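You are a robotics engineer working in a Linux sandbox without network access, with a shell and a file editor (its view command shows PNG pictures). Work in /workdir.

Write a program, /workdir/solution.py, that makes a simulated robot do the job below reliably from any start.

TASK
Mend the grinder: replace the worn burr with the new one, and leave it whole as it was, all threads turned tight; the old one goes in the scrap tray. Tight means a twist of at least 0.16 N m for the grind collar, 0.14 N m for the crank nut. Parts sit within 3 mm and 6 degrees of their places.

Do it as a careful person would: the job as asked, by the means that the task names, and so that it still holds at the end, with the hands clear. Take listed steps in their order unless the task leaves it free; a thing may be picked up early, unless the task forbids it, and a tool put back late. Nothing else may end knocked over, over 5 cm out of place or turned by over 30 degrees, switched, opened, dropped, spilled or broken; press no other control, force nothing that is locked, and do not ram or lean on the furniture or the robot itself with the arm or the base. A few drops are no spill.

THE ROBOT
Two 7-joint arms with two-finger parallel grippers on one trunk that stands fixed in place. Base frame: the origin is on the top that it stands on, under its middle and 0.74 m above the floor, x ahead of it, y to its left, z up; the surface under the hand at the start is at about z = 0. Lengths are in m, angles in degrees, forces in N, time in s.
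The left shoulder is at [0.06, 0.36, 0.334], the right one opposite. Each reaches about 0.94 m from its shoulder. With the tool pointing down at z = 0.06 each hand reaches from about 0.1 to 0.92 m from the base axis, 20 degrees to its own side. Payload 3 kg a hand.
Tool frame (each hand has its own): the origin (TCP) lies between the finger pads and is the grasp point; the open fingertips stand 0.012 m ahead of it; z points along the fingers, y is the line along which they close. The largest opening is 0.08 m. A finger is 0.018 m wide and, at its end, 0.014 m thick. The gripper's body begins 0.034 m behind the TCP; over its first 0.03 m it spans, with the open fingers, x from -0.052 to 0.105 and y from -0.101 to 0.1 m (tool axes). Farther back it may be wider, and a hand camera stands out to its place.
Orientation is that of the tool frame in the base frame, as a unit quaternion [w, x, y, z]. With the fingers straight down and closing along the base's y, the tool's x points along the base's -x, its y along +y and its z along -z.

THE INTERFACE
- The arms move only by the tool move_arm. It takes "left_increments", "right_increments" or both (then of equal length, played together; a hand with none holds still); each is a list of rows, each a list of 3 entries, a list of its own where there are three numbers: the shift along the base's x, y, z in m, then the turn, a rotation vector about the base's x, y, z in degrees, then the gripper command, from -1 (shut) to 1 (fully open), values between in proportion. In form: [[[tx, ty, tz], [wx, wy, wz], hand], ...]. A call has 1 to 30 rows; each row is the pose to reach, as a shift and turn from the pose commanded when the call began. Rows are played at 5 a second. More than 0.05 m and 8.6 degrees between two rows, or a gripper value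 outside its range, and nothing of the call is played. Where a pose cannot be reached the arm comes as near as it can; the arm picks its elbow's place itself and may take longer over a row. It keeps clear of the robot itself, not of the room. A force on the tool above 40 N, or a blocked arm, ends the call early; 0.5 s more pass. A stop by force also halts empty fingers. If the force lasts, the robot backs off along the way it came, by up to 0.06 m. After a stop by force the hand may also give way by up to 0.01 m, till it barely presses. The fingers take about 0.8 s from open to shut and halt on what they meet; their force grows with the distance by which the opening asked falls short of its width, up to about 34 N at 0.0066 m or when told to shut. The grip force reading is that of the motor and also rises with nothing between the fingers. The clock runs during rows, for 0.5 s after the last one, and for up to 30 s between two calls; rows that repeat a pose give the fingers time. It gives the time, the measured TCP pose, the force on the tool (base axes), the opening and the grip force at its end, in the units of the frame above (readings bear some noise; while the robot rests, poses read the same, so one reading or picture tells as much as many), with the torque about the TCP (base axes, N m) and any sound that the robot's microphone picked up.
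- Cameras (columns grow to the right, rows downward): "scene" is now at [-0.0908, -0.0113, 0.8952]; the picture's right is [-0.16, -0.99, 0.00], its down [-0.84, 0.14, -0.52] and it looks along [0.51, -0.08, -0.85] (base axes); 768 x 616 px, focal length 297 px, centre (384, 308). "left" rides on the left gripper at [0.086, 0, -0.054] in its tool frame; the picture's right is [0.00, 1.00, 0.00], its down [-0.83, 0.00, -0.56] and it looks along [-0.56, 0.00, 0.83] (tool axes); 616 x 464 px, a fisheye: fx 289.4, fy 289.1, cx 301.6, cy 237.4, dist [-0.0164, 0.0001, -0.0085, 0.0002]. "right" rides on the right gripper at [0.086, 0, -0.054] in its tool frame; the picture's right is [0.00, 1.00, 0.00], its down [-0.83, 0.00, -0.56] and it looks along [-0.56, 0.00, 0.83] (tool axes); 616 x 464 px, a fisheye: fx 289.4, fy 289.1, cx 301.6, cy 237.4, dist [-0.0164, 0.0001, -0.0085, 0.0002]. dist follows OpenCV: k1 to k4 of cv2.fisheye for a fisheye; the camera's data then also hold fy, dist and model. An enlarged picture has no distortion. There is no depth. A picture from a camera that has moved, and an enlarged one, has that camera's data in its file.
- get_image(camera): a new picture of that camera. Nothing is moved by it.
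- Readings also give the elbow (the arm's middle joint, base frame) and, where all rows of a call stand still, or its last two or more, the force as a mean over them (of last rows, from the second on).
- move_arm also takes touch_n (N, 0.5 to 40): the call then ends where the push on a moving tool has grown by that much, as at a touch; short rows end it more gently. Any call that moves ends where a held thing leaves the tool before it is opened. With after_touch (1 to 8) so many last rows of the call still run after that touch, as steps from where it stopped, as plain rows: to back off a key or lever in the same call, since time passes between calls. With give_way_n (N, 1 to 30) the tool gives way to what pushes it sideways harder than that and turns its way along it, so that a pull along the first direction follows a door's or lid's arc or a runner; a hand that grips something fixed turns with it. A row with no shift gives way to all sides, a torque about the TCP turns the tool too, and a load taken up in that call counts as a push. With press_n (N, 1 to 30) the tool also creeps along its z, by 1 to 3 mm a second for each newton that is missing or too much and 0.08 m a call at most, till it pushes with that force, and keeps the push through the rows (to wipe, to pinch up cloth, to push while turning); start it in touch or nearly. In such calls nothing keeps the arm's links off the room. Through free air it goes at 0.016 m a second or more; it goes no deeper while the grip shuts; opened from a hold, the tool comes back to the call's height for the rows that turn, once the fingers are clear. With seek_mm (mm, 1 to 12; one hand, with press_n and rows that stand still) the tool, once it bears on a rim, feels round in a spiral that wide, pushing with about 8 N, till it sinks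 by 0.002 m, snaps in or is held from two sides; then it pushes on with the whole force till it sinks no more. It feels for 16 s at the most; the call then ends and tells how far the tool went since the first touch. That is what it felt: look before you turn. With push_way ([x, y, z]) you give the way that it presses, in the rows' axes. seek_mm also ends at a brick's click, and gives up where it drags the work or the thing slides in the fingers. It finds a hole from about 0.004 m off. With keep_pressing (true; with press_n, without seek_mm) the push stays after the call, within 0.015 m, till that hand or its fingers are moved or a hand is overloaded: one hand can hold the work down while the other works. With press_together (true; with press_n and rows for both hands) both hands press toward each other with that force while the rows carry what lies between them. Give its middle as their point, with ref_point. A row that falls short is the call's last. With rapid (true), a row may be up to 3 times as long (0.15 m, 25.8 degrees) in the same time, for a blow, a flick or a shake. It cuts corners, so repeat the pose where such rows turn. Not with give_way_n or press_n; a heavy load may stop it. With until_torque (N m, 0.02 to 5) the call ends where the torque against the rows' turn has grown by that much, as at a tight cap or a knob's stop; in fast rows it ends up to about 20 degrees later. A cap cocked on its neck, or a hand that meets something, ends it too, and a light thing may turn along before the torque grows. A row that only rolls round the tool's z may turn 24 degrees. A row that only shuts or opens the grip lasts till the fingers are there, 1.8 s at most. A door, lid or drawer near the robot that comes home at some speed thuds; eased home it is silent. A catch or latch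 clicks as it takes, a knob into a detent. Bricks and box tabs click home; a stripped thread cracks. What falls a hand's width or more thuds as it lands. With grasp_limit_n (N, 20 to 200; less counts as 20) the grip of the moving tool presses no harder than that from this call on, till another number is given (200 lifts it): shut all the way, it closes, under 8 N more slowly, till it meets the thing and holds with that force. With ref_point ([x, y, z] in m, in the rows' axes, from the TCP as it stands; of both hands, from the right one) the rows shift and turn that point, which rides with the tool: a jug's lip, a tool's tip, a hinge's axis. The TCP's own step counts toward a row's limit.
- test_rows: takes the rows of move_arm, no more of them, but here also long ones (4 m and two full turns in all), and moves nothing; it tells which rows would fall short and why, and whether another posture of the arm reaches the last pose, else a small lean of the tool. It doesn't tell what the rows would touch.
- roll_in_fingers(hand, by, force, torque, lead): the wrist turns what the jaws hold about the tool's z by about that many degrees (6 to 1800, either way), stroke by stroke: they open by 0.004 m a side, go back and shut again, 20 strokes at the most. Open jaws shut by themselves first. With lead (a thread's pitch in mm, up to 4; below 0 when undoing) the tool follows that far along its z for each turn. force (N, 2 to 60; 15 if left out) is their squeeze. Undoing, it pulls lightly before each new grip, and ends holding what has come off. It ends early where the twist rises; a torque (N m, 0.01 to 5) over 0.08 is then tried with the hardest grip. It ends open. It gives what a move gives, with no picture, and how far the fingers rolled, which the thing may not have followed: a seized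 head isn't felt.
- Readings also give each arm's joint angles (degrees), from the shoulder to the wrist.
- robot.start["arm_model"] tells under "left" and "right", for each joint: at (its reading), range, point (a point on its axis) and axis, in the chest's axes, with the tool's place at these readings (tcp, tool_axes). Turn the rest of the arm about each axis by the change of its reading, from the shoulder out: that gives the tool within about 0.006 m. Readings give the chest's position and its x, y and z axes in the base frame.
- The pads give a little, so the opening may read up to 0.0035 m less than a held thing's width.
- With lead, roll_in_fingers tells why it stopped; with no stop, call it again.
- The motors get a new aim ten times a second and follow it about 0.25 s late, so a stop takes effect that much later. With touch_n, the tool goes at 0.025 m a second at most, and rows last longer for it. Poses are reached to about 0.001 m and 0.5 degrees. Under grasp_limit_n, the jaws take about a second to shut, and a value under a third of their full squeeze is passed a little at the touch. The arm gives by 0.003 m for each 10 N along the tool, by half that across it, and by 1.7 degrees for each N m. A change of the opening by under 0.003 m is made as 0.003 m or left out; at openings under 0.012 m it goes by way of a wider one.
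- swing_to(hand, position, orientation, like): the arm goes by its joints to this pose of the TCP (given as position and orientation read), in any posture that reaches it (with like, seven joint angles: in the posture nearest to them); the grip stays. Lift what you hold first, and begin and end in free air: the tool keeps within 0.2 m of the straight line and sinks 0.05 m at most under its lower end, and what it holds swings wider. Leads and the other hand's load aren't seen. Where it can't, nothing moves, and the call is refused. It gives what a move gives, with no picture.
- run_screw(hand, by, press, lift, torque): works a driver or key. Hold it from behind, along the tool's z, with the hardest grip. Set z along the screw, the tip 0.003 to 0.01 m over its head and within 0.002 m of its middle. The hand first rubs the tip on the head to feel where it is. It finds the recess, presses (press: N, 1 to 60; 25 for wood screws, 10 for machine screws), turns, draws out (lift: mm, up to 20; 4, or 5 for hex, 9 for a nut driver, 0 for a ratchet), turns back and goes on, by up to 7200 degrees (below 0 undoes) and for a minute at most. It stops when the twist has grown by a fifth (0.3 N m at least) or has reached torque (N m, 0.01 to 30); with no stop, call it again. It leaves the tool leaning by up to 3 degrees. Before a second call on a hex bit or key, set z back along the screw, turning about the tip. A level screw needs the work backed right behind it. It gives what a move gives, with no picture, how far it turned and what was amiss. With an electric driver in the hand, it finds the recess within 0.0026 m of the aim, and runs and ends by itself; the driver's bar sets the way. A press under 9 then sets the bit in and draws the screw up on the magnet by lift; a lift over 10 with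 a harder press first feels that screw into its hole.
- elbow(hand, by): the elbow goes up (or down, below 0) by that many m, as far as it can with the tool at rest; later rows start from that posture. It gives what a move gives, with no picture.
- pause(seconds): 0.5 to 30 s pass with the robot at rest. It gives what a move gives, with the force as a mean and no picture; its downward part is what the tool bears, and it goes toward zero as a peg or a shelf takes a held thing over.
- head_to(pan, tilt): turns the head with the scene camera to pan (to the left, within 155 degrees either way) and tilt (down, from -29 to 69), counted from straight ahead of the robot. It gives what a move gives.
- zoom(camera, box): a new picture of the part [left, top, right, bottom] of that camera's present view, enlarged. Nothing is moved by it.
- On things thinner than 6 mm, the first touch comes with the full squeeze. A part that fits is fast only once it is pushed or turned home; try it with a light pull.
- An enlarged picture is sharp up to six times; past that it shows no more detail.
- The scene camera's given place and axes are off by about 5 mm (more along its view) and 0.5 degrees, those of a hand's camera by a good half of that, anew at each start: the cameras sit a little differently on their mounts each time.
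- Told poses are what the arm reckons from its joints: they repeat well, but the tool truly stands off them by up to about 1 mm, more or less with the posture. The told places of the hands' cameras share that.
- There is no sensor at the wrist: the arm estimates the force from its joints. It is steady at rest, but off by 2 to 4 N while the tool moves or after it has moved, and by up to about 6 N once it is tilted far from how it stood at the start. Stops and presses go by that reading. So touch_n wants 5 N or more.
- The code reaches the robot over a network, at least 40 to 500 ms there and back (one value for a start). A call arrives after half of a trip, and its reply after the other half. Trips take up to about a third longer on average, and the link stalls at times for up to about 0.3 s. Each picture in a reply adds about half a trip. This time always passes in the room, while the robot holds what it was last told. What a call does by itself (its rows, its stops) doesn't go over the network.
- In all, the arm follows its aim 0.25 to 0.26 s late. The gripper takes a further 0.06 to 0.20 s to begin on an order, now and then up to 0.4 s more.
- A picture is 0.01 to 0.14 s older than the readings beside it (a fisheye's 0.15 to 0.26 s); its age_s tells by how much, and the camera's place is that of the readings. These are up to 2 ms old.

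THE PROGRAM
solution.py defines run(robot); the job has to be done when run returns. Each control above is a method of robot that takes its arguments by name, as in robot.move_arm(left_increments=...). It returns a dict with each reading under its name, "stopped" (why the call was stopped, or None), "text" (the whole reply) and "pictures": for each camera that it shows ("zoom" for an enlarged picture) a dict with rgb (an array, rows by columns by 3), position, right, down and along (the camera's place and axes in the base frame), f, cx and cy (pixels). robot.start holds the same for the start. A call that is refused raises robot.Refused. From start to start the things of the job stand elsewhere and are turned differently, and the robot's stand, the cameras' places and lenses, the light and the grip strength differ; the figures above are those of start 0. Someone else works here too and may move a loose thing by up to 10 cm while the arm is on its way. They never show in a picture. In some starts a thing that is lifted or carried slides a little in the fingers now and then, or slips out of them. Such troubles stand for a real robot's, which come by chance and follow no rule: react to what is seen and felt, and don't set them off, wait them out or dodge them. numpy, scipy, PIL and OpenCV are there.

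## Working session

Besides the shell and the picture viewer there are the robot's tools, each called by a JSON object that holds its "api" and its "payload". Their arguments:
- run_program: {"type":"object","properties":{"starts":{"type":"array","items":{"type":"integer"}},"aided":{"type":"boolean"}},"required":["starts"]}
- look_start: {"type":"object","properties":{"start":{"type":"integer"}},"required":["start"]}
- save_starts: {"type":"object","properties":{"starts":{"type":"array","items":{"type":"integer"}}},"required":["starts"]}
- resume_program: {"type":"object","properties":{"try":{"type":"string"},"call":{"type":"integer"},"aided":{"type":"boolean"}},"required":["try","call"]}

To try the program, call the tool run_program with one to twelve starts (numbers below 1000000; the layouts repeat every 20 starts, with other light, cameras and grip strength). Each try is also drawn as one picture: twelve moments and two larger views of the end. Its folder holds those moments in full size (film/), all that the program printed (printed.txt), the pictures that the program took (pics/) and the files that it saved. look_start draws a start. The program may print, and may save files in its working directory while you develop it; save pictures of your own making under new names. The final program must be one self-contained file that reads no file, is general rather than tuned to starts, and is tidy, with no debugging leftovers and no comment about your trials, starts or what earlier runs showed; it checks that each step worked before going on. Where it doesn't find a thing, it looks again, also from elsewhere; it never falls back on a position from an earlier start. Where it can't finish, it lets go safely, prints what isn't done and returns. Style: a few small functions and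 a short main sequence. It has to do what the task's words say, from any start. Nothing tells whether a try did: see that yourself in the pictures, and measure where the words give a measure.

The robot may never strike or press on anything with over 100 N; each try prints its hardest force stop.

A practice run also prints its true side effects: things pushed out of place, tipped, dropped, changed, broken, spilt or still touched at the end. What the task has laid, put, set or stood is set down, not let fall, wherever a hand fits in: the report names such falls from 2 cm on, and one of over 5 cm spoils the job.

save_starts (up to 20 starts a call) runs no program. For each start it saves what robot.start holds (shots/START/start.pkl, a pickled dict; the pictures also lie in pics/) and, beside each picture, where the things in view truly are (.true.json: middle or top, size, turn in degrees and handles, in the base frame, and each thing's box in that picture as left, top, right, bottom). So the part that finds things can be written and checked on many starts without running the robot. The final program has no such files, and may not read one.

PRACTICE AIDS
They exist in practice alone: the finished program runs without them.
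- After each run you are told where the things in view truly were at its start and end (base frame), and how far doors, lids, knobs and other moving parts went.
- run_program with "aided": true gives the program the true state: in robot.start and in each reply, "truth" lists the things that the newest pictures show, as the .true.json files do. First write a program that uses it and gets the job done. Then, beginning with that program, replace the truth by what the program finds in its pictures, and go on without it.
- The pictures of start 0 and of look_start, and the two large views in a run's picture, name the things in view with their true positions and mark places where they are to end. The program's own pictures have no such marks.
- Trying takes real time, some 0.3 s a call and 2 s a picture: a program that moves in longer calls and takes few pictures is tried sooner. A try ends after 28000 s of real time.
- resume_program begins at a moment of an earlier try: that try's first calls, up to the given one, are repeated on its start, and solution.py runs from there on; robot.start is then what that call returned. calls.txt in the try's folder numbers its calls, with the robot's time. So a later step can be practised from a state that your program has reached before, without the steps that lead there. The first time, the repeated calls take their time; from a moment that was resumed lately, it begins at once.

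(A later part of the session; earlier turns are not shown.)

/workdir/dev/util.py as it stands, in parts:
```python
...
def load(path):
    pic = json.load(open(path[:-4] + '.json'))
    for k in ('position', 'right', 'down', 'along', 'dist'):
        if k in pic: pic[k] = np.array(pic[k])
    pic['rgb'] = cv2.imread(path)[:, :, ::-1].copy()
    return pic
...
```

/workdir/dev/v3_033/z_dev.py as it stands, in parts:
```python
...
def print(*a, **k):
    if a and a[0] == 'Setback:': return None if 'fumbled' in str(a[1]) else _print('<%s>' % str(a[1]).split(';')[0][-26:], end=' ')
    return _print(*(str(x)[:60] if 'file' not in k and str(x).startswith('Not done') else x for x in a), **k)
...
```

{"api": "run_program", "payload": {"starts": [514,515,516,517,518,519,520,521]}}

```text
start 514: the program ran to its end; ended at 985 s after 540 calls; force stops 0; side effects: none; picture: runs/041_start514/film.png
truly, at the start (base frame, m): new burr middle [0.417, -0.034, 0.052], turned -172.0 degrees; hopper cover middle [0.32, -0.05, 0.155], turned -90.0 degrees; grinder crank middle [0.32, -0.088, 0.188], turned -90.0 degrees; grind collar middle [0.32, -0.05, 0.101], turned -90.0 degrees; copper hopper middle [0.32, -0.05, 0.131], turned -90.0 degrees; crank nut middle [0.32, -0.05, 0.189], turned -90.0 degrees; mill scrap top [0.446, 0.17, 0.004], turned -61.0 degrees; leaflet middle [0.503, -0.431, 0.133], turned -89.0 degrees
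truly, at the end (base frame, m): new burr middle [0.32, -0.05, 0.128], turned -89.0 degrees; hopper cover middle [0.32, -0.05, 0.155], turned -94.0 degrees; grinder crank middle [0.321, -0.088, 0.188], turned -89.0 degrees; grind collar middle [0.32, -0.05, 0.101], turned -27.0 degrees; copper hopper middle [0.32, -0.05, 0.131], turned -93.0 degrees; crank nut middle [0.32, -0.05, 0.189], turned 58.0 degrees; worn burr middle [0.445, 0.171, 0.056], turned -20.0 degrees; mill scrap top [0.446, 0.17, 0.004], turned -61.0 degrees; scrap tray middle [0.446, 0.17, 0.018], turned -61.0 degrees
The grinder is mended.

start 515: the program ran to its end; ended at 1033 s after 558 calls; force stops 0; side effects: none; picture: runs/041_start515/film.png
truly, at the start (base frame, m): new burr middle [0.273, 0.008, 0.052], turned 136.0 degrees; hopper cover middle [0.27, -0.1, 0.155], turned -90.0 degrees; grinder crank middle [0.27, -0.138, 0.188], turned -90.0 degrees; grind collar middle [0.27, -0.1, 0.101], turned -90.0 degrees; copper hopper middle [0.27, -0.1, 0.131], turned -90.0 degrees; crank nut middle [0.27, -0.1, 0.189], turned -90.0 degrees; mill scrap top [0.161, 0.146, 0.004], turned -123.0 degrees; leaflet middle [0.453, -0.446, 0.133], turned -90.0 degrees
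truly, at the end (base frame, m): new burr middle [0.27, -0.1, 0.128], turned 151.0 degrees; hopper cover middle [0.27, -0.1, 0.155], turned -91.0 degrees; grinder crank middle [0.271, -0.138, 0.188], turned -89.0 degrees; grind collar middle [0.27, -0.1, 0.101], turned -17.0 degrees; copper hopper middle [0.27, -0.1, 0.131], turned -84.0 degrees; crank nut middle [0.27, -0.1, 0.189], turned 52.0 degrees; worn burr middle [0.162, 0.147, 0.056], turned -179.0 degrees; mill scrap top [0.161, 0.146, 0.004], turned -123.0 degrees; scrap tray middle [0.161, 0.146, 0.018], turned -123.0 degrees
The grinder is mended.

start 516: the program ran to its end; ended at 1250 s after 729 calls; force stops 0; side effects: none; picture: runs/041_start516/film.png
truly, at the start (base frame, m): new burr middle [0.339, -0.052, 0.052], turned -130.0 degrees; hopper cover middle [0.27, 0.0, 0.155], turned -90.0 degrees; grinder crank middle [0.27, -0.038, 0.188], turned -90.0 degrees; grind collar middle [0.27, 0.0, 0.101], turned -90.0 degrees; copper hopper middle [0.27, 0.0, 0.131], turned -90.0 degrees; crank nut middle [0.27, 0.0, 0.189], turned -90.0 degrees; mill scrap top [0.199, 0.232, 0.004], turned -111.0 degrees; leaflet middle [0.422, -0.331, 0.133], turned -87.0 degrees
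truly, at the end (base frame, m): new burr middle [0.27, 0.0, 0.128], turned 149.0 degrees; hopper cover middle [0.27, 0.0, 0.155], turned -90.0 degrees; grinder crank middle [0.269, -0.038, 0.188], turned -92.0 degrees; grind collar middle [0.27, 0.0, 0.101], turned -22.0 degrees; copper hopper middle [0.27, 0.0, 0.131], turned 62.0 degrees; crank nut middle [0.27, 0.0, 0.189], turned 62.0 degrees; worn burr middle [0.199, 0.232, 0.056], turned -170.0 degrees; mill scrap top [0.199, 0.232, 0.004], turned -111.0 degrees; scrap tray middle [0.199, 0.232, 0.018], turned -111.0 degrees
Setback: stopped in row 14 (right hand): the held thing left the tool; the commanded pose is now the measured one
Setback: stopped in row 2 (right hand): the held thing left the tool; the commanded pose is now the measured one
The grinder is mended.

start 517: the program ran to its end; ended at 962 s after 611 calls; force stops 0; side effects: none; picture: runs/041_start517/film.png
truly, at the start (base frame, m): new burr middle [0.548, -0.07, 0.052], turned -104.0 degrees; hopper cover middle [0.42, -0.1, 0.155], turned -90.0 degrees; grinder crank middle [0.42, -0.138, 0.188], turned -90.0 degrees; grind collar middle [0.42, -0.1, 0.101], turned -90.0 degrees; copper hopper middle [0.42, -0.1, 0.131], turned -90.0 degrees; crank nut middle [0.42, -0.1, 0.189], turned -90.0 degrees; worn burr middle [0.42, -0.1, 0.128], turned -90.0 degrees; mill scrap top [0.513, 0.117, 0.004], turned -87.0 degrees; leaflet middle [0.568, -0.471, 0.133], turned -103.0 degrees
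truly, at the end (base frame, m): new burr middle [0.42, -0.1, 0.128], turned -89.0 degrees; hopper cover middle [0.42, -0.1, 0.155], turned -89.0 degrees; grinder crank middle [0.421, -0.138, 0.188], turned -90.0 degrees; grind collar middle [0.42, -0.1, 0.101], turned -27.0 degrees; copper hopper middle [0.42, -0.1, 0.131], turned -93.0 degrees; crank nut middle [0.42, -0.1, 0.189], turned 56.0 degrees; worn burr middle [0.514, 0.118, 0.056], turned -50.0 degrees; mill scrap top [0.513, 0.117, 0.004], turned -87.0 degrees; scrap tray middle [0.513, 0.117, 0.018], turned -87.0 degrees
Setback: stopped in row 2 (right hand): the held thing left the tool; the commanded pose is now the measured one
The grinder is mended.

start 518: the program ran to its end; ended at 1147 s after 778 calls; force stops 0; side effects: none; picture: runs/041_start518/film.png
truly, at the start (base frame, m): new burr middle [0.286, -0.362, 0.052], turned 56.0 degrees; hopper cover middle [0.32, -0.05, 0.155], turned -90.0 degrees; grinder crank middle [0.32, -0.088, 0.188], turned -90.0 degrees; grind collar middle [0.32, -0.05, 0.101], turned -90.0 degrees; copper hopper middle [0.32, -0.05, 0.131], turned -90.0 degrees; crank nut middle [0.32, -0.05, 0.189], turned -90.0 degrees; mill scrap top [0.343, 0.283, 0.004], turned -119.0 degrees; leaflet middle [0.523, -0.351, 0.133], turned -72.0 degrees
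truly, at the end (base frame, m): new burr middle [0.32, -0.05, 0.128], turned -150.0 degrees; hopper cover middle [0.32, -0.05, 0.155], turned -88.0 degrees; grinder crank middle [0.321, -0.088, 0.188], turned -90.0 degrees; grind collar middle [0.32, -0.05, 0.101], turned -33.0 degrees; copper hopper middle [0.32, -0.05, 0.131], turned -88.0 degrees; crank nut middle [0.32, -0.05, 0.189], turned 58.0 degrees; worn burr middle [0.344, 0.284, 0.056], turned 174.0 degrees; mill scrap top [0.343, 0.283, 0.004], turned -119.0 degrees
Setback: the arm fell short
The grinder is mended.

start 519: the program ran to its end; ended at 1014 s after 556 calls; force stops 0; side effects: none; picture: runs/041_start519/film.png
truly, at the start (base frame, m): new burr middle [0.122, -0.244, 0.052], turned -70.0 degrees; hopper cover middle [0.32, -0.1, 0.155], turned -90.0 degrees; grinder crank middle [0.32, -0.138, 0.188], turned -90.0 degrees; grind collar middle [0.32, -0.1, 0.101], turned -90.0 degrees; copper hopper middle [0.32, -0.1, 0.131], turned -90.0 degrees; crank nut middle [0.32, -0.1, 0.189], turned -90.0 degrees; mill scrap top [0.303, 0.104, 0.004], turned -68.0 degrees; leaflet middle [0.521, -0.461, 0.133], turned -69.0 degrees
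truly, at the end (base frame, m): hopper cover middle [0.32, -0.1, 0.155], turned -105.0 degrees; grinder crank middle [0.321, -0.138, 0.188], turned -90.0 degrees; grind collar middle [0.32, -0.1, 0.101], turned -26.0 degrees; copper hopper middle [0.32, -0.1, 0.131], turned -93.0 degrees; crank nut middle [0.32, -0.1, 0.189], turned 66.0 degrees; worn burr middle [0.304, 0.106, 0.056], turned -109.0 degrees; mill scrap top [0.303, 0.104, 0.004], turned -68.0 degrees; scrap tray middle [0.303, 0.104, 0.018], turned -68.0 degrees
The grinder is mended.

start 520: the program ran to its end; ended at 1063 s after 590 calls; force stops 0; side effects: none; picture: runs/041_start520/film.png
truly, at the start (base frame, m): new burr middle [0.276, -0.24, 0.052], turned -50.0 degrees; hopper cover middle [0.37, -0.1, 0.155], turned -90.0 degrees; grinder crank middle [0.37, -0.138, 0.188], turned -90.0 degrees; grind collar middle [0.37, -0.1, 0.101], turned -90.0 degrees; copper hopper middle [0.37, -0.1, 0.131], turned -90.0 degrees; crank nut middle [0.37, -0.1, 0.189], turned -90.0 degrees; mill scrap top [0.287, 0.09, 0.004], turned -90.0 degrees; leaflet middle [0.593, -0.372, 0.133], turned -109.0 degrees
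truly, at the end (base frame, m): new burr middle [0.37, -0.1, 0.128], turned 29.0 degrees; hopper cover middle [0.37, -0.1, 0.155], turned -123.0 degrees; grinder crank middle [0.37, -0.138, 0.188], turned -90.0 degrees; grind collar middle [0.37, -0.1, 0.101], turned -9.0 degrees; copper hopper middle [0.37, -0.1, 0.131], turned -83.0 degrees; crank nut middle [0.37, -0.1, 0.189], turned -15.0 degrees; worn burr middle [0.288, 0.091, 0.056], turned -110.0 degrees; mill scrap top [0.287, 0.09, 0.004], turned -90.0 degrees; scrap tray middle [0.287, 0.09, 0.018], turned -90.0 degrees; leaflet middle [0.593, -0.372, 0.133], turned -109.0 degrees
The grinder is mended.

start 521: the program ran to its end; ended at 1109 s after 626 calls; force stops 0; side effects: none; picture: runs/041_start521/film.png
truly, at the start (base frame, m): new burr middle [0.223, -0.244, 0.052], turned 174.0 degrees; hopper cover middle [0.37, 0.0, 0.155], turned -90.0 degrees; grinder crank middle [0.37, -0.038, 0.188], turned -90.0 degrees; grind collar middle [0.37, 0.0, 0.101], turned -90.0 degrees; copper hopper middle [0.37, 0.0, 0.131], turned -90.0 degrees; crank nut middle [0.37, 0.0, 0.189], turned -90.0 degrees; mill scrap top [0.441, 0.25, 0.004], turned -62.0 degrees; leaflet middle [0.609, -0.261, 0.133], turned -90.0 degrees
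truly, at the end (base frame, m): new burr middle [0.37, 0.0, 0.128], turned -150.0 degrees; hopper cover middle [0.37, 0.0, 0.155], turned -81.0 degrees; grinder crank middle [0.37, -0.038, 0.188], turned -91.0 degrees; grind collar middle [0.37, 0.0, 0.101], turned -144.0 degrees; copper hopper middle [0.37, 0.0, 0.131], turned -122.0 degrees; crank nut middle [0.37, 0.0, 0.189], turned -72.0 degrees; worn burr middle [0.442, 0.253, 0.056], turned -4.0 degrees; mill scrap top [0.441, 0.25, 0.004], turned -62.0 degrees; scrap tray middle [0.441, 0.25, 0.018], turned -62.0 degrees; leaflet middle [0.609, -0.261, 0.133], turned -90.0 degrees
Setback: stopped in row 2 (right hand): the held thing left the tool; the commanded pose is now the measured one
Setback: stopped in row 2 (right hand): the held thing left the tool; the commanded pose is now the measured one
The grinder is mended.
```

View /workdir/runs/041_start516/film.png

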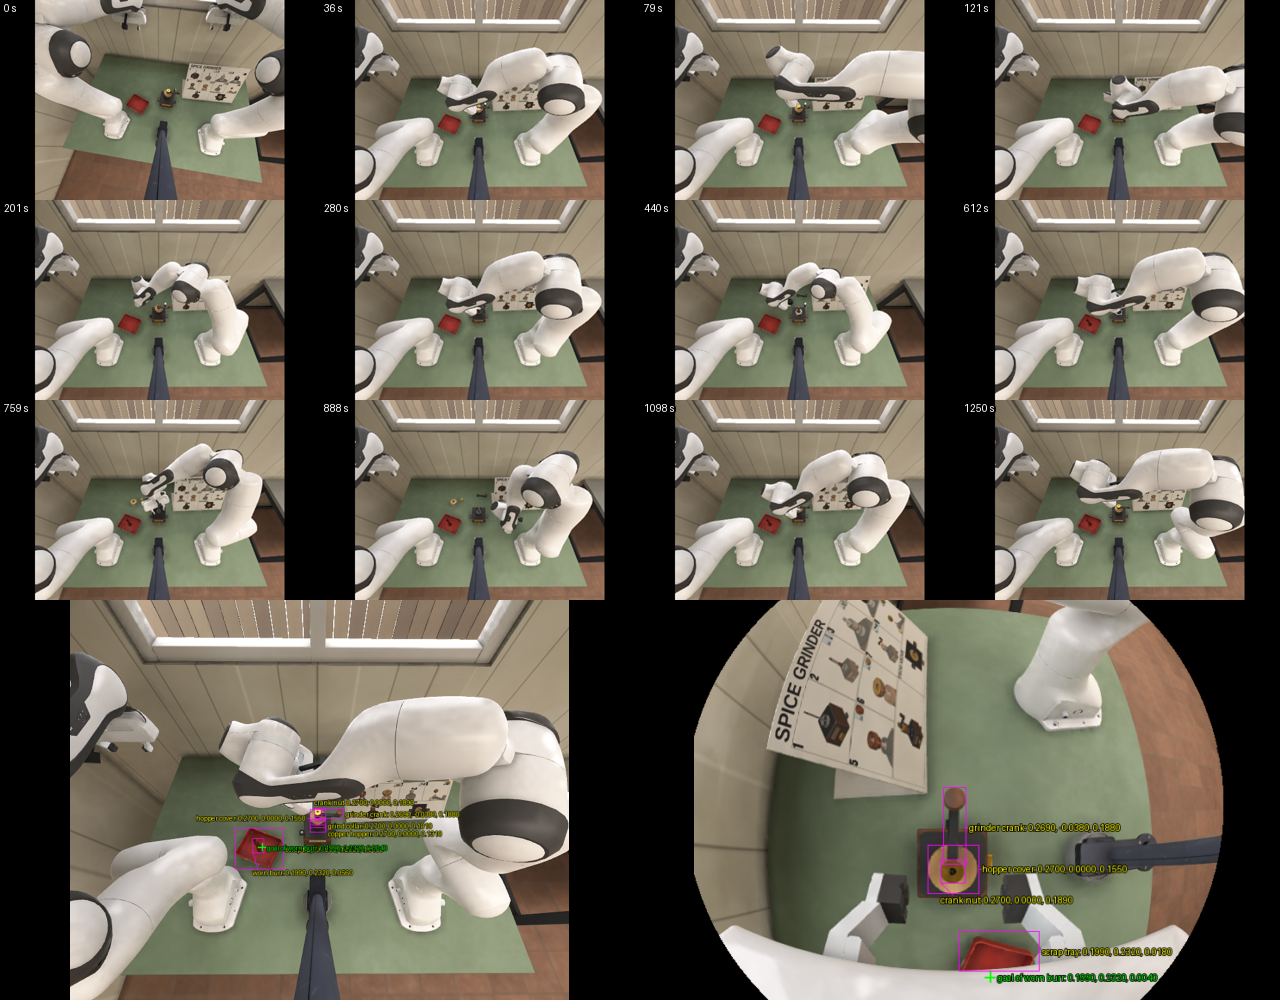

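```bash
cd /workdir && for s in 514 515 516 517 518 519 520 521; do echo "== $s"; cat runs/041_start$s/printed.txt; ls runs/041_start$s; done; cat runs/040_start509/printed.txt runs/040_start513/printed.txt
```

```text
== 514
The grinder is mended.
calls.txt
film
film.png
pics
printed.txt
solution.py
== 515
The grinder is mended.
calls.txt
film
film.png
pics
printed.txt
solution.py
== 516
Setback: stopped in row 14 (right hand): the held thing left the tool; the commanded pose is now the measured one
Setback: stopped in row 2 (right hand): the held thing left the tool; the commanded pose is now the measured one
The grinder is mended.
calls.txt
film
film.png
pics
printed.txt
solution.py
== 517
Setback: stopped in row 2 (right hand): the held thing left the tool; the commanded pose is now the measured one
The grinder is mended.
calls.txt
film
film.png
pics
printed.txt
solution.py
== 518
Setback: the arm fell short
The grinder is mended.
calls.txt
film
film.png
pics
printed.txt
solution.py
== 519
The grinder is mended.
calls.txt
film
film.png
pics
printed.txt
solution.py
== 520
The grinder is mended.
calls.txt
film
film.png
pics
printed.txt
solution.py
== 521
Setback: stopped in row 2 (right hand): the held thing left the tool; the commanded pose is now the measured one
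Setback: stopped in row 2 (right hand): the held thing left the tool; the commanded pose is now the measured one
The grinder is mended.
calls.txt
film
film.png
pics
printed.txt
solution.py
Setback: stopped in row 4 (right hand): the held thing left the tool; the commanded pose is now the measured one
The grinder is mended.
Setback: stopped in row 4 (right hand): the held thing left the tool; the commanded pose is now the measured one
Setback: stopped in row 5 (right hand): the held thing left the tool; the commanded pose is now the measured one
Setback: stopped in row 6 (right hand): the held thing left the tool; the commanded pose is now the measured one
The grinder is mended.
```

```bash
cd /workdir && ls; ls dev | head -100; ls runs/041_start516/pics | head -150; sed -n 1,140p solution.py
```

```text
dev
pics
runs
shots
solution.py
start0
base.py
build.sh
calib.py
cases
clean_033.py
clean_037.py
clean_040.py
e1.py
e40.py
e41.py
e42.py
e43.py
e44.py
e45.py
e46.py
e47.py
e48.py
e49.py
e50.py
e51.py
e52.py
e53.py
e54.py
edit.py
fake.py
index.py
kin.py
lib.py
mont.py
out.png
sim.py
slides.py
t1.py
t10.py
t11.py
t12.py
t13.py
t14.py
t15.py
t16.py
t17.py
t18.pkl
t18.py
t18b.py
t19.pkl
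t19.py
t19c.py
t2.py
t20.py
t21.py
t22.py
t23.py
t24.py
t25.py
t26.py
t27.py
t28.py
t29.npy
t29.py
t3.py
t30.py
t31.py
t32.py
t33.py
t34.py
t35.py
t36.py
t37.py
t38.py
t39.py
t4.py
t40.py
t41.py
t42.py
t43.py
t44.py
t45.py
t46.py
t47.py
t48.py
t49.py
t5.py
t50.py
t51.py
t52.py
t53.py
t54.py
t55.py
t56.py
t57.py
t58.py
t59.py
t6.py
t60.py
t61.py
t62.py
t7.py
t8.py
t9.py
util.py
000_left.json
000_left.png
000_right.json
000_right.png
000_scene.json
000_scene.png
007_scene.json
007_scene.png
016_right.json
016_right.png
017_zoom.json
017_zoom.png
024_right.json
024_right.png
025_zoom.json
025_zoom.png
031_right.json
031_right.png
032_zoom.json
032_zoom.png
039_right.json
039_right.png
040_zoom.json
040_zoom.png
048_right.json
048_right.png
049_zoom.json
049_zoom.png
055_right.json
055_right.png
056_zoom.json
056_zoom.png
064_right.json
064_right.png
065_zoom.json
065_zoom.png
074_right.json
074_right.png
075_zoom.json
075_zoom.png
077_right.json
077_right.png
078_zoom.json
078_zoom.png
087_right.json
087_right.png
088_zoom.json
088_zoom.png
302_right.json
302_right.png
303_zoom.json
303_zoom.png
322_right.json
322_right.png
323_zoom.json
323_zoom.png
331_right.json
331_right.png
332_zoom.json
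332_zoom.png
365_right.json
365_right.png
366_zoom.json
366_zoom.png
367_right.json
367_right.png
368_zoom.json
368_zoom.png
376_right.json
376_right.png
377_zoom.json
377_zoom.png
403_right.json
403_right.png
404_zoom.json
404_zoom.png
413_right.json
413_right.png
414_zoom.json
414_zoom.png
443_right.json
443_right.png
444_zoom.json
444_zoom.png
500_right.json
500_right.png
501_zoom.json
501_zoom.png
526_right.json
526_right.png
527_zoom.json
527_zoom.png
528_right.json
528_right.png
529_zoom.json
529_zoom.png
530_right.json
530_right.png
531_zoom.json
531_zoom.png
539_right.json
539_right.png
540_zoom.json
540_zoom.png
541_right.json
541_right.png
542_zoom.json
542_zoom.png
579_right.json
579_right.png
580_zoom.json
580_zoom.png
581_right.json
581_right.png
582_zoom.json
582_zoom.png
590_right.json
590_right.png
591_zoom.json
591_zoom.png
592_right.json
592_right.png
593_zoom.json
593_zoom.png
613_right.json
613_right.png
614_right.json
614_right.png
615_zoom.json
615_zoom.png
623_right.json
623_right.png
624_zoom.json
624_zoom.png
625_right.json
625_right.png
626_zoom.json
626_zoom.png
662_right.json
662_right.png
663_zoom.json
663_zoom.png
691_right.json
691_right.png
692_zoom.json
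692_zoom.png
723_right.json
723_right.png
724_zoom.json
724_zoom.png
"""Replace the grinder's worn burr with the right arm, guided by the head and hand cameras."""
from collections import namedtuple
from contextlib import suppress

import cv2
import numpy as np
from scipy.spatial import ConvexHull
from scipy.spatial.transform import Rotation


# ---------------------------------------------------------------- shapes
# A shape is a list of convex pieces, each an array of points. Sizes are written in mm and kept in m.

def disc(radius, z, sides=32, x=0):
    angles = (np.arange(sides) + 0.5) * 2 * np.pi / sides
    corner = radius / np.cos(np.pi / sides)
    return np.c_[x + corner * np.cos(angles), corner * np.sin(angles), np.full(sides, z)] / 1000


def turned(*profile, **kind):
    rings = [disc(radius, z, **kind) for radius, z in profile]
    return [np.vstack(pair) for pair in zip(rings, rings[1:])]


def box(*spans, step=np.inf):
    axes = [np.linspace(a, b, 2 + int((b - a) / step) if b > a else 1) for a, b in spans]
    return np.stack(np.meshgrid(*axes), -1).reshape(-1, 3) / 1000


def face(z, *radii, sides=32):
    return [disc(radius, z + 0.05 * index * np.sign(z - 1), sides) for index, radius in enumerate(radii)]


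class Part(namedtuple('Part', 'name seat hold tilt width period rests handles body top under')):
    """seat: height of its foot in the grinder. hold, tilt, width: its usual grip, the TCP that far over its foot.
    period: the turn after which it looks the same (0 if it is round). rests: the ways (lean, spin) it can lie.
    handles: the points by which it can be held otherwise. body, top, under: its shape and its two faces."""
    __hash__, __eq__ = object.__hash__, object.__eq__


ANY_WAY = [(0, 0), (90, 0), (180, 0)]
NUT = Part('crank nut', 0.181, 0.0155, 0, 0.024, 0, ANY_WAY, [(0, 0, 10)],
           turned((7, 0), (7, 4)) + turned((12, 4), (12, 15.5)), face(15.5, 12, 3.8), face(0, 7, 3.8))
NUT_STEM = [disc(7.2, 15.5)]  # the rim that only a nut on its head shows from above
CRANK = Part('crank', 0.168, 0.0165, 45, 0.0235, 360, [(0, 0), (79, 90), (79, -90), (80, 0), (159, 180)],
             [(75, 0, 35), (0, 0, 6.5), (40, 0, 6.5)],
             turned((12, 0), (12, 13), sides=12) + [box((12, 80), (-6, 6), (3, 10))]
             + turned((6, 10), (12, 35), (8, 44), x=75),
             [box((11, 82), (-6, 6), (10, 10)), disc(12, 13, 12), disc(6.8, 13.05, 6), disc(11, 36, x=77)], [])
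COVER = Part('hopper cover', 0.145, 0.0205, 0, 0.057, 0, ANY_WAY, [(0, 0, 12.5)],
             turned((25, 0), (25, 7)) + turned((28.7, 7), (28.7, 18)), face(18, 28.7, 8.7), face(0, 25, 8.7))
HOPPER = Part('hopper', 0.110, 0.031, 45, 0.058, 0, ANY_WAY + [(63, 0)], [(0, 0, 28)],
              turned((19.5, 0), (19.5, 8), (29, 20), (29, 42)), face(42, 29, 26), face(0, 19.5, 17))
COLLAR = Part('grind collar', 0.084, 0.030, 45, 0.058, 0, ANY_WAY, [(0, 0, 17)],
              turned((28.7, 0), (28.7, 34)), face(34, 28.7, 20.5), face(0, 28.7, 25))
RING = Part('grinding ring', 0.076, 0.035, 45, 0.042, 0, ANY_WAY, [(0, 0, 15)],
            turned((21, 0), (21, 30)), face(30, 21, 16.5), face(0, 21, 15))
WORN = Part('worn burr', 0.076, 0.088, 45, 0.016, 60, [(0, 0), (94, 0)], [(0, 0, z) for z in (78, 90, 60, 42, 14)],
            turned((13.5, 0), (10, 28)) + turned((8, 28), (8, 92)) + turned((6, 92), (6, 104), sides=6),
            [disc(7.9, 92)] + face(104, 6, 3.9, sides=6), [])
NEW = WORN._replace(name='new burr')
STACK = [NUT, CRANK, COVER, HOPPER, COLLAR, RING]
POST_TOP = 0.1905

# The hand works a thread in strokes between the yaws low and high, by so many degrees a row.
Thread = namedtuple('Thread', 'pitch turns low high row torque')
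THREADS = {NUT: Thread(0.001, 6, -20, 210, 23, 0.35), COLLAR: Thread(0.002, 3, 25, 140, 8, 0.6)}

# The things that stand round the parts: how each looks from afar, and the room that the hand leaves it.
GRINDER = [box((-55, 55), (-55, 55), (0, 76))] + turned((29, 84), (29, 163))
GRINDER_ROOM = ([box((-57, 57), (-57, 57), (0, 77)), box((-83, 83), (-15, 15), (0, 40)),
                 box((-15, 15), (-83, 83), (0, 40))] + turned((26, 76), (26, 96)) + turned((12, 96), (12, 195)))
TRAY = [box((-75, 75), (-60, 60), (0, 35)), box((-75, 75), (-60, 60), (35, 35))]
TRAY_ROOM = ([box((-80, 80), (-65, 65), (-10, 0))] + [box((x, x + 10), (-65, 65), (0, 37)) for x in (-80, 70)]
             + [box((-80, 80), (y, y + 10), (0, 37)) for y in (-65, 55)])
LEAFLET = [np.vstack([box((-96, 96), (-210, 210), (0, 0)), box((0, 0), (-210, 210), (265, 265))])]
LEAFLET_ROOM = [np.vstack([box((-106, 104), (-217, 217), (0, 0)), box((-10, 8), (-217, 217), (274, 274))])]
WALL = box((-15, 300), (-1500, 1500), (-100, 1500))
SHOULDER, LEFT_SHOULDER = np.array([[0.06, -0.36, 0.334], [0.06, 0.36, 0.334]])
ROBOT_FEET = turned((80, 0), (80, 30)) + [turned((110, 0), (110, 30))[0] + SHOULDER * [1, y, 0] for y in (1, -1)]

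Spot = namedtuple('Spot', 'place turn score', defaults=(Rotation.identity(), 0))


def turn_of(yaw, lean=0, spin=0):
    return Rotation.from_euler('ZYZ', [yaw, lean, spin], degrees=True)


def placed(shape, spot):
    return [piece @ spot.turn.as_matrix().T + spot.place for piece in shape]


def heading(angle):
    return np.array([np.cos(np.radians(angle)), np.sin(np.radians(angle)), 0])


def unit(vector):
    return vector / np.linalg.norm(vector)


def bearing(vector):
    return np.degrees(np.arctan2(vector[1], vector[0]))


def facing(spot):
    return bearing(spot.turn.apply([1, 0, 0]))


def wrap(angle, period=360):
    return (angle + period / 2) % period - period / 2


def apart(a, b):
    return np.linalg.norm(a[:2] - b[:2])


def axis_of(spot):
    return spot.turn.apply([0, 0, 1])


def upright(spot):
    return axis_of(spot)[2] > 0.95


def bounds(shape, spot):
    points = np.vstack(placed(shape, spot))
    return points.min(0), points.max(0)


def middle_of(part, spot):
    return sum(bounds(part.body, spot)) / 2


def solids(pieces):
    return (np.array([piece.min(0) for piece in pieces]), np.array([piece.max(0) for piece in pieces]),
            [ConvexHull(piece).equations for piece in pieces])


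def clearance(points, obstacles, least=0.03):
    """How far the points keep from the obstacles; distances over the given one are not told apart."""
```

```bash
cd /workdir; ls shots | head -30; ls shots/0 shots/0/pics 2>/dev/null; cat dev/mont.py
```

```text
0
1
10
1020
1021
1022
1023
1024
1025
1026
1027
1028
1029
1030
1031
1032
1033
1034
1035
1036
1037
1038
1039
11
12
13
14
15
16
17
shots/0:
pics
start.pkl

shots/0/pics:
000_left.json
000_left.png
000_left.true.json
000_right.json
000_right.png
000_right.true.json
000_scene.json
000_scene.png
000_scene.true.json
import sys
from PIL import Image, ImageDraw
# usage: mont.py out cols size files...
out, cols, size = sys.argv[1], int(sys.argv[2]), int(sys.argv[3])
fs = sys.argv[4:]
rows = (len(fs) + cols - 1) // cols
ims = [Image.open(f).convert('RGB') for f in fs]
hh = max(int(size * im.height / im.width) for im in ims)
W = Image.new('RGB', (cols * size, rows * hh))
for i, (f, im) in enumerate(zip(fs, ims)):
    im = im.resize((size, int(size * im.height / im.width)), Image.LANCZOS)
    ImageDraw.Draw(im).text((3, 3), '/'.join(f.split('/')[-3::2]), fill=(255, 255, 0))
    W.paste(im, ((i % cols) * size, (i // cols) * hh))
W.save(out)
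```

```bash
cd /workdir && python dev/mont.py dev/out.png 6 260 $(ls runs/041_start516/pics/*_zoom.png | sed -n 10,40p) && echo ok; python - <<'E'
import json
for t in json.load(open('shots/0/pics/000_scene.true.json')) if isinstance(json.load(open('shots/0/pics/000_scene.true.json')),list) else json.load(open('shots/0/pics/000_scene.true.json')).items():
    print(t)
E
```

```text
ok
('time_s', 0.0)
('things', [{'name': 'new burr', 'centre': [0.276, -0.24, 0.052], 'size': [0.028, 0.026, 0.104], 'yaw': -50.0, 'tilt': 0, 'foot_top_z': [0.0, 0.104], 'box': [432, 332, 444, 352]}, {'name': 'hopper cover', 'centre': [0.37, -0.1, 0.155], 'size': [0.058, 0.057, 0.019], 'yaw': -90.0, 'tilt': 0, 'foot_top_z': [0.145, 0.164], 'box': [380, 295, 400, 313]}, {'name': 'grinder crank', 'centre': [0.37, -0.138, 0.188], 'size': [0.099, 0.024, 0.044], 'yaw': -90.0, 'tilt': 3, 'foot_top_z': [0.164, 0.213], 'box': [386, 288, 421, 305]}, {'name': 'grind collar', 'centre': [0.37, -0.1, 0.101], 'size': [0.058, 0.058, 0.034], 'yaw': -90.0, 'tilt': 0, 'foot_top_z': [0.084, 0.118], 'box': [380, 310, 399, 324]}, {'name': 'copper hopper', 'centre': [0.37, -0.1, 0.131], 'size': [0.058, 0.058, 0.042], 'yaw': -90.0, 'tilt': 0, 'foot_top_z': [0.11, 0.152], 'box': [380, 306, 400, 317]}, {'name': 'crank nut', 'centre': [0.37, -0.1, 0.189], 'size': [0.025, 0.024, 0.016], 'yaw': -90.0, 'tilt': 0, 'foot_top_z': [0.181, 0.197], 'box': [386, 292, 395, 302]}, {'name': 'mill scrap', 'top': [0.287, 0.09, 0.004], 'size': [0.144, 0.114], 'yaw': -90.0}, {'name': 'leaflet', 'centre': [0.593, -0.372, 0.133], 'size': [0.42, 0.193, 0.265], 'yaw': -109.0, 'tilt': 0, 'foot_top_z': [0.0, 0.265], 'box': [392, 194, 534, 296]}])
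```

View /workdir/dev/out.png

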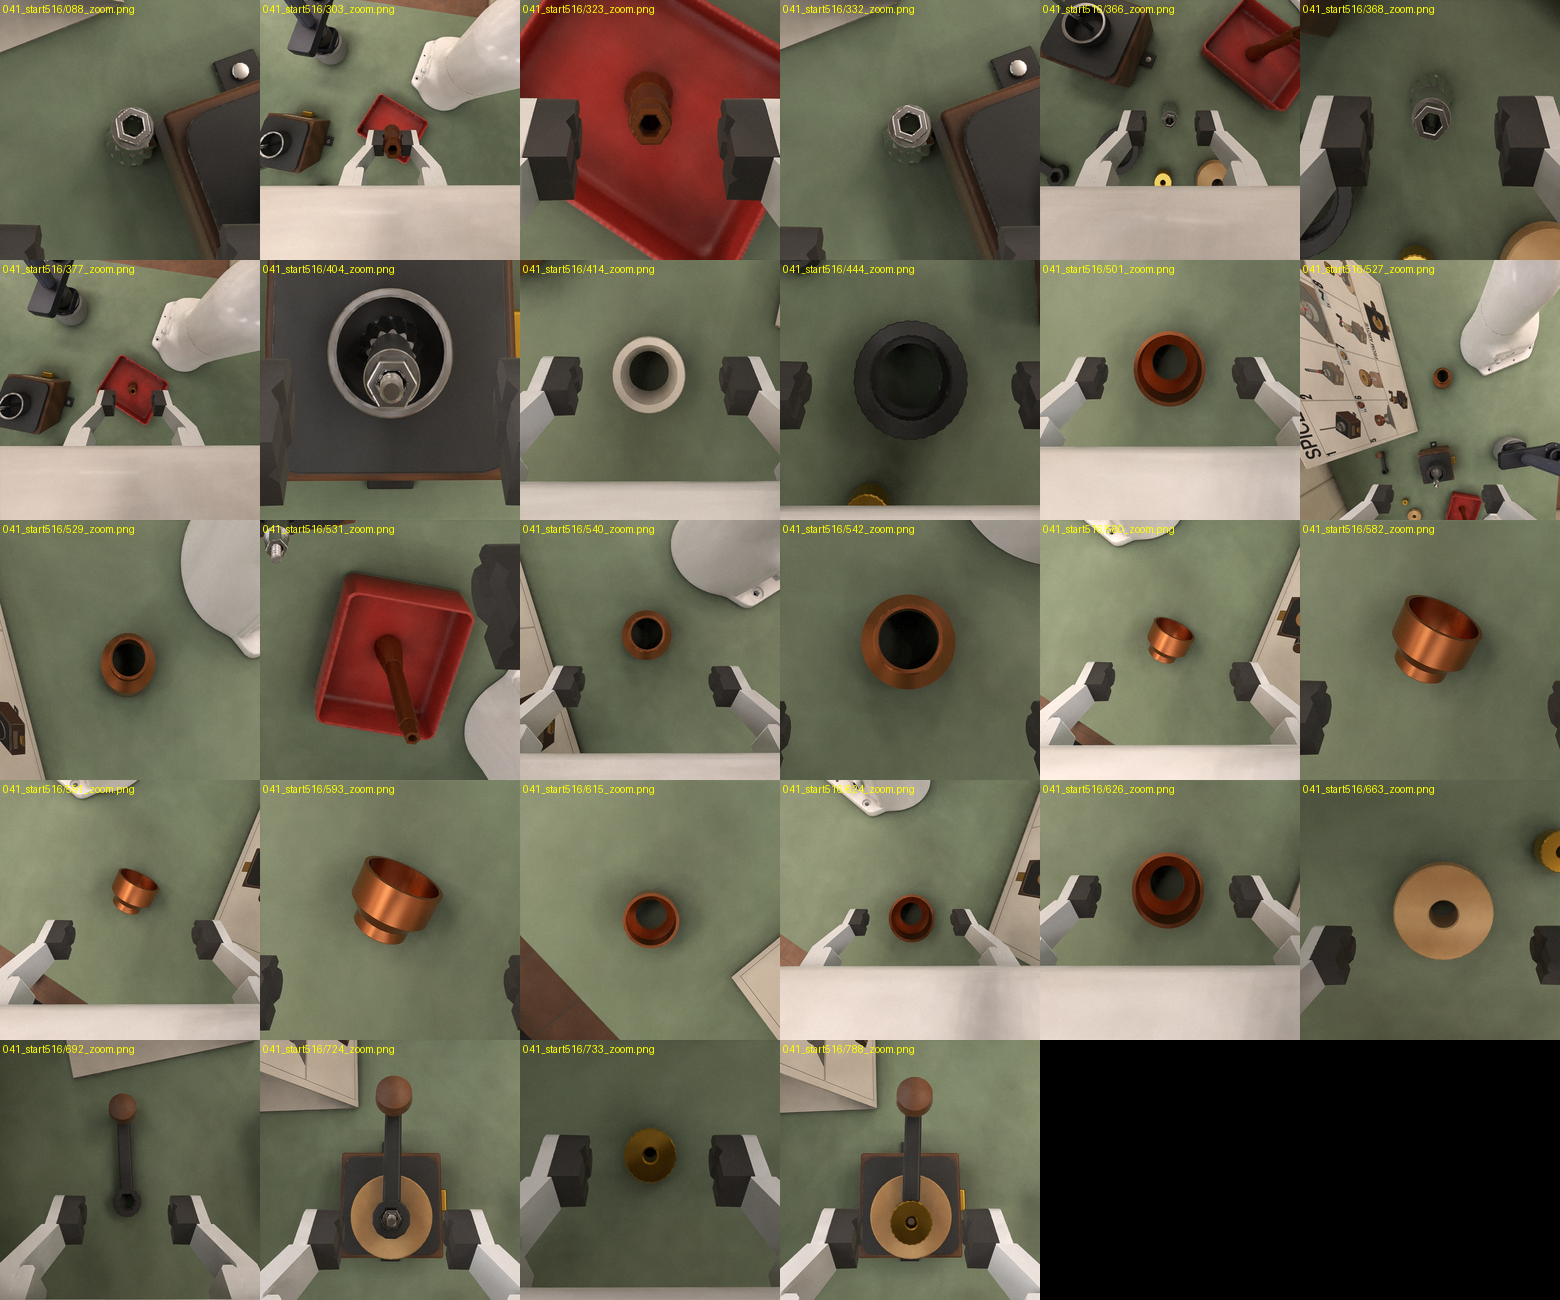

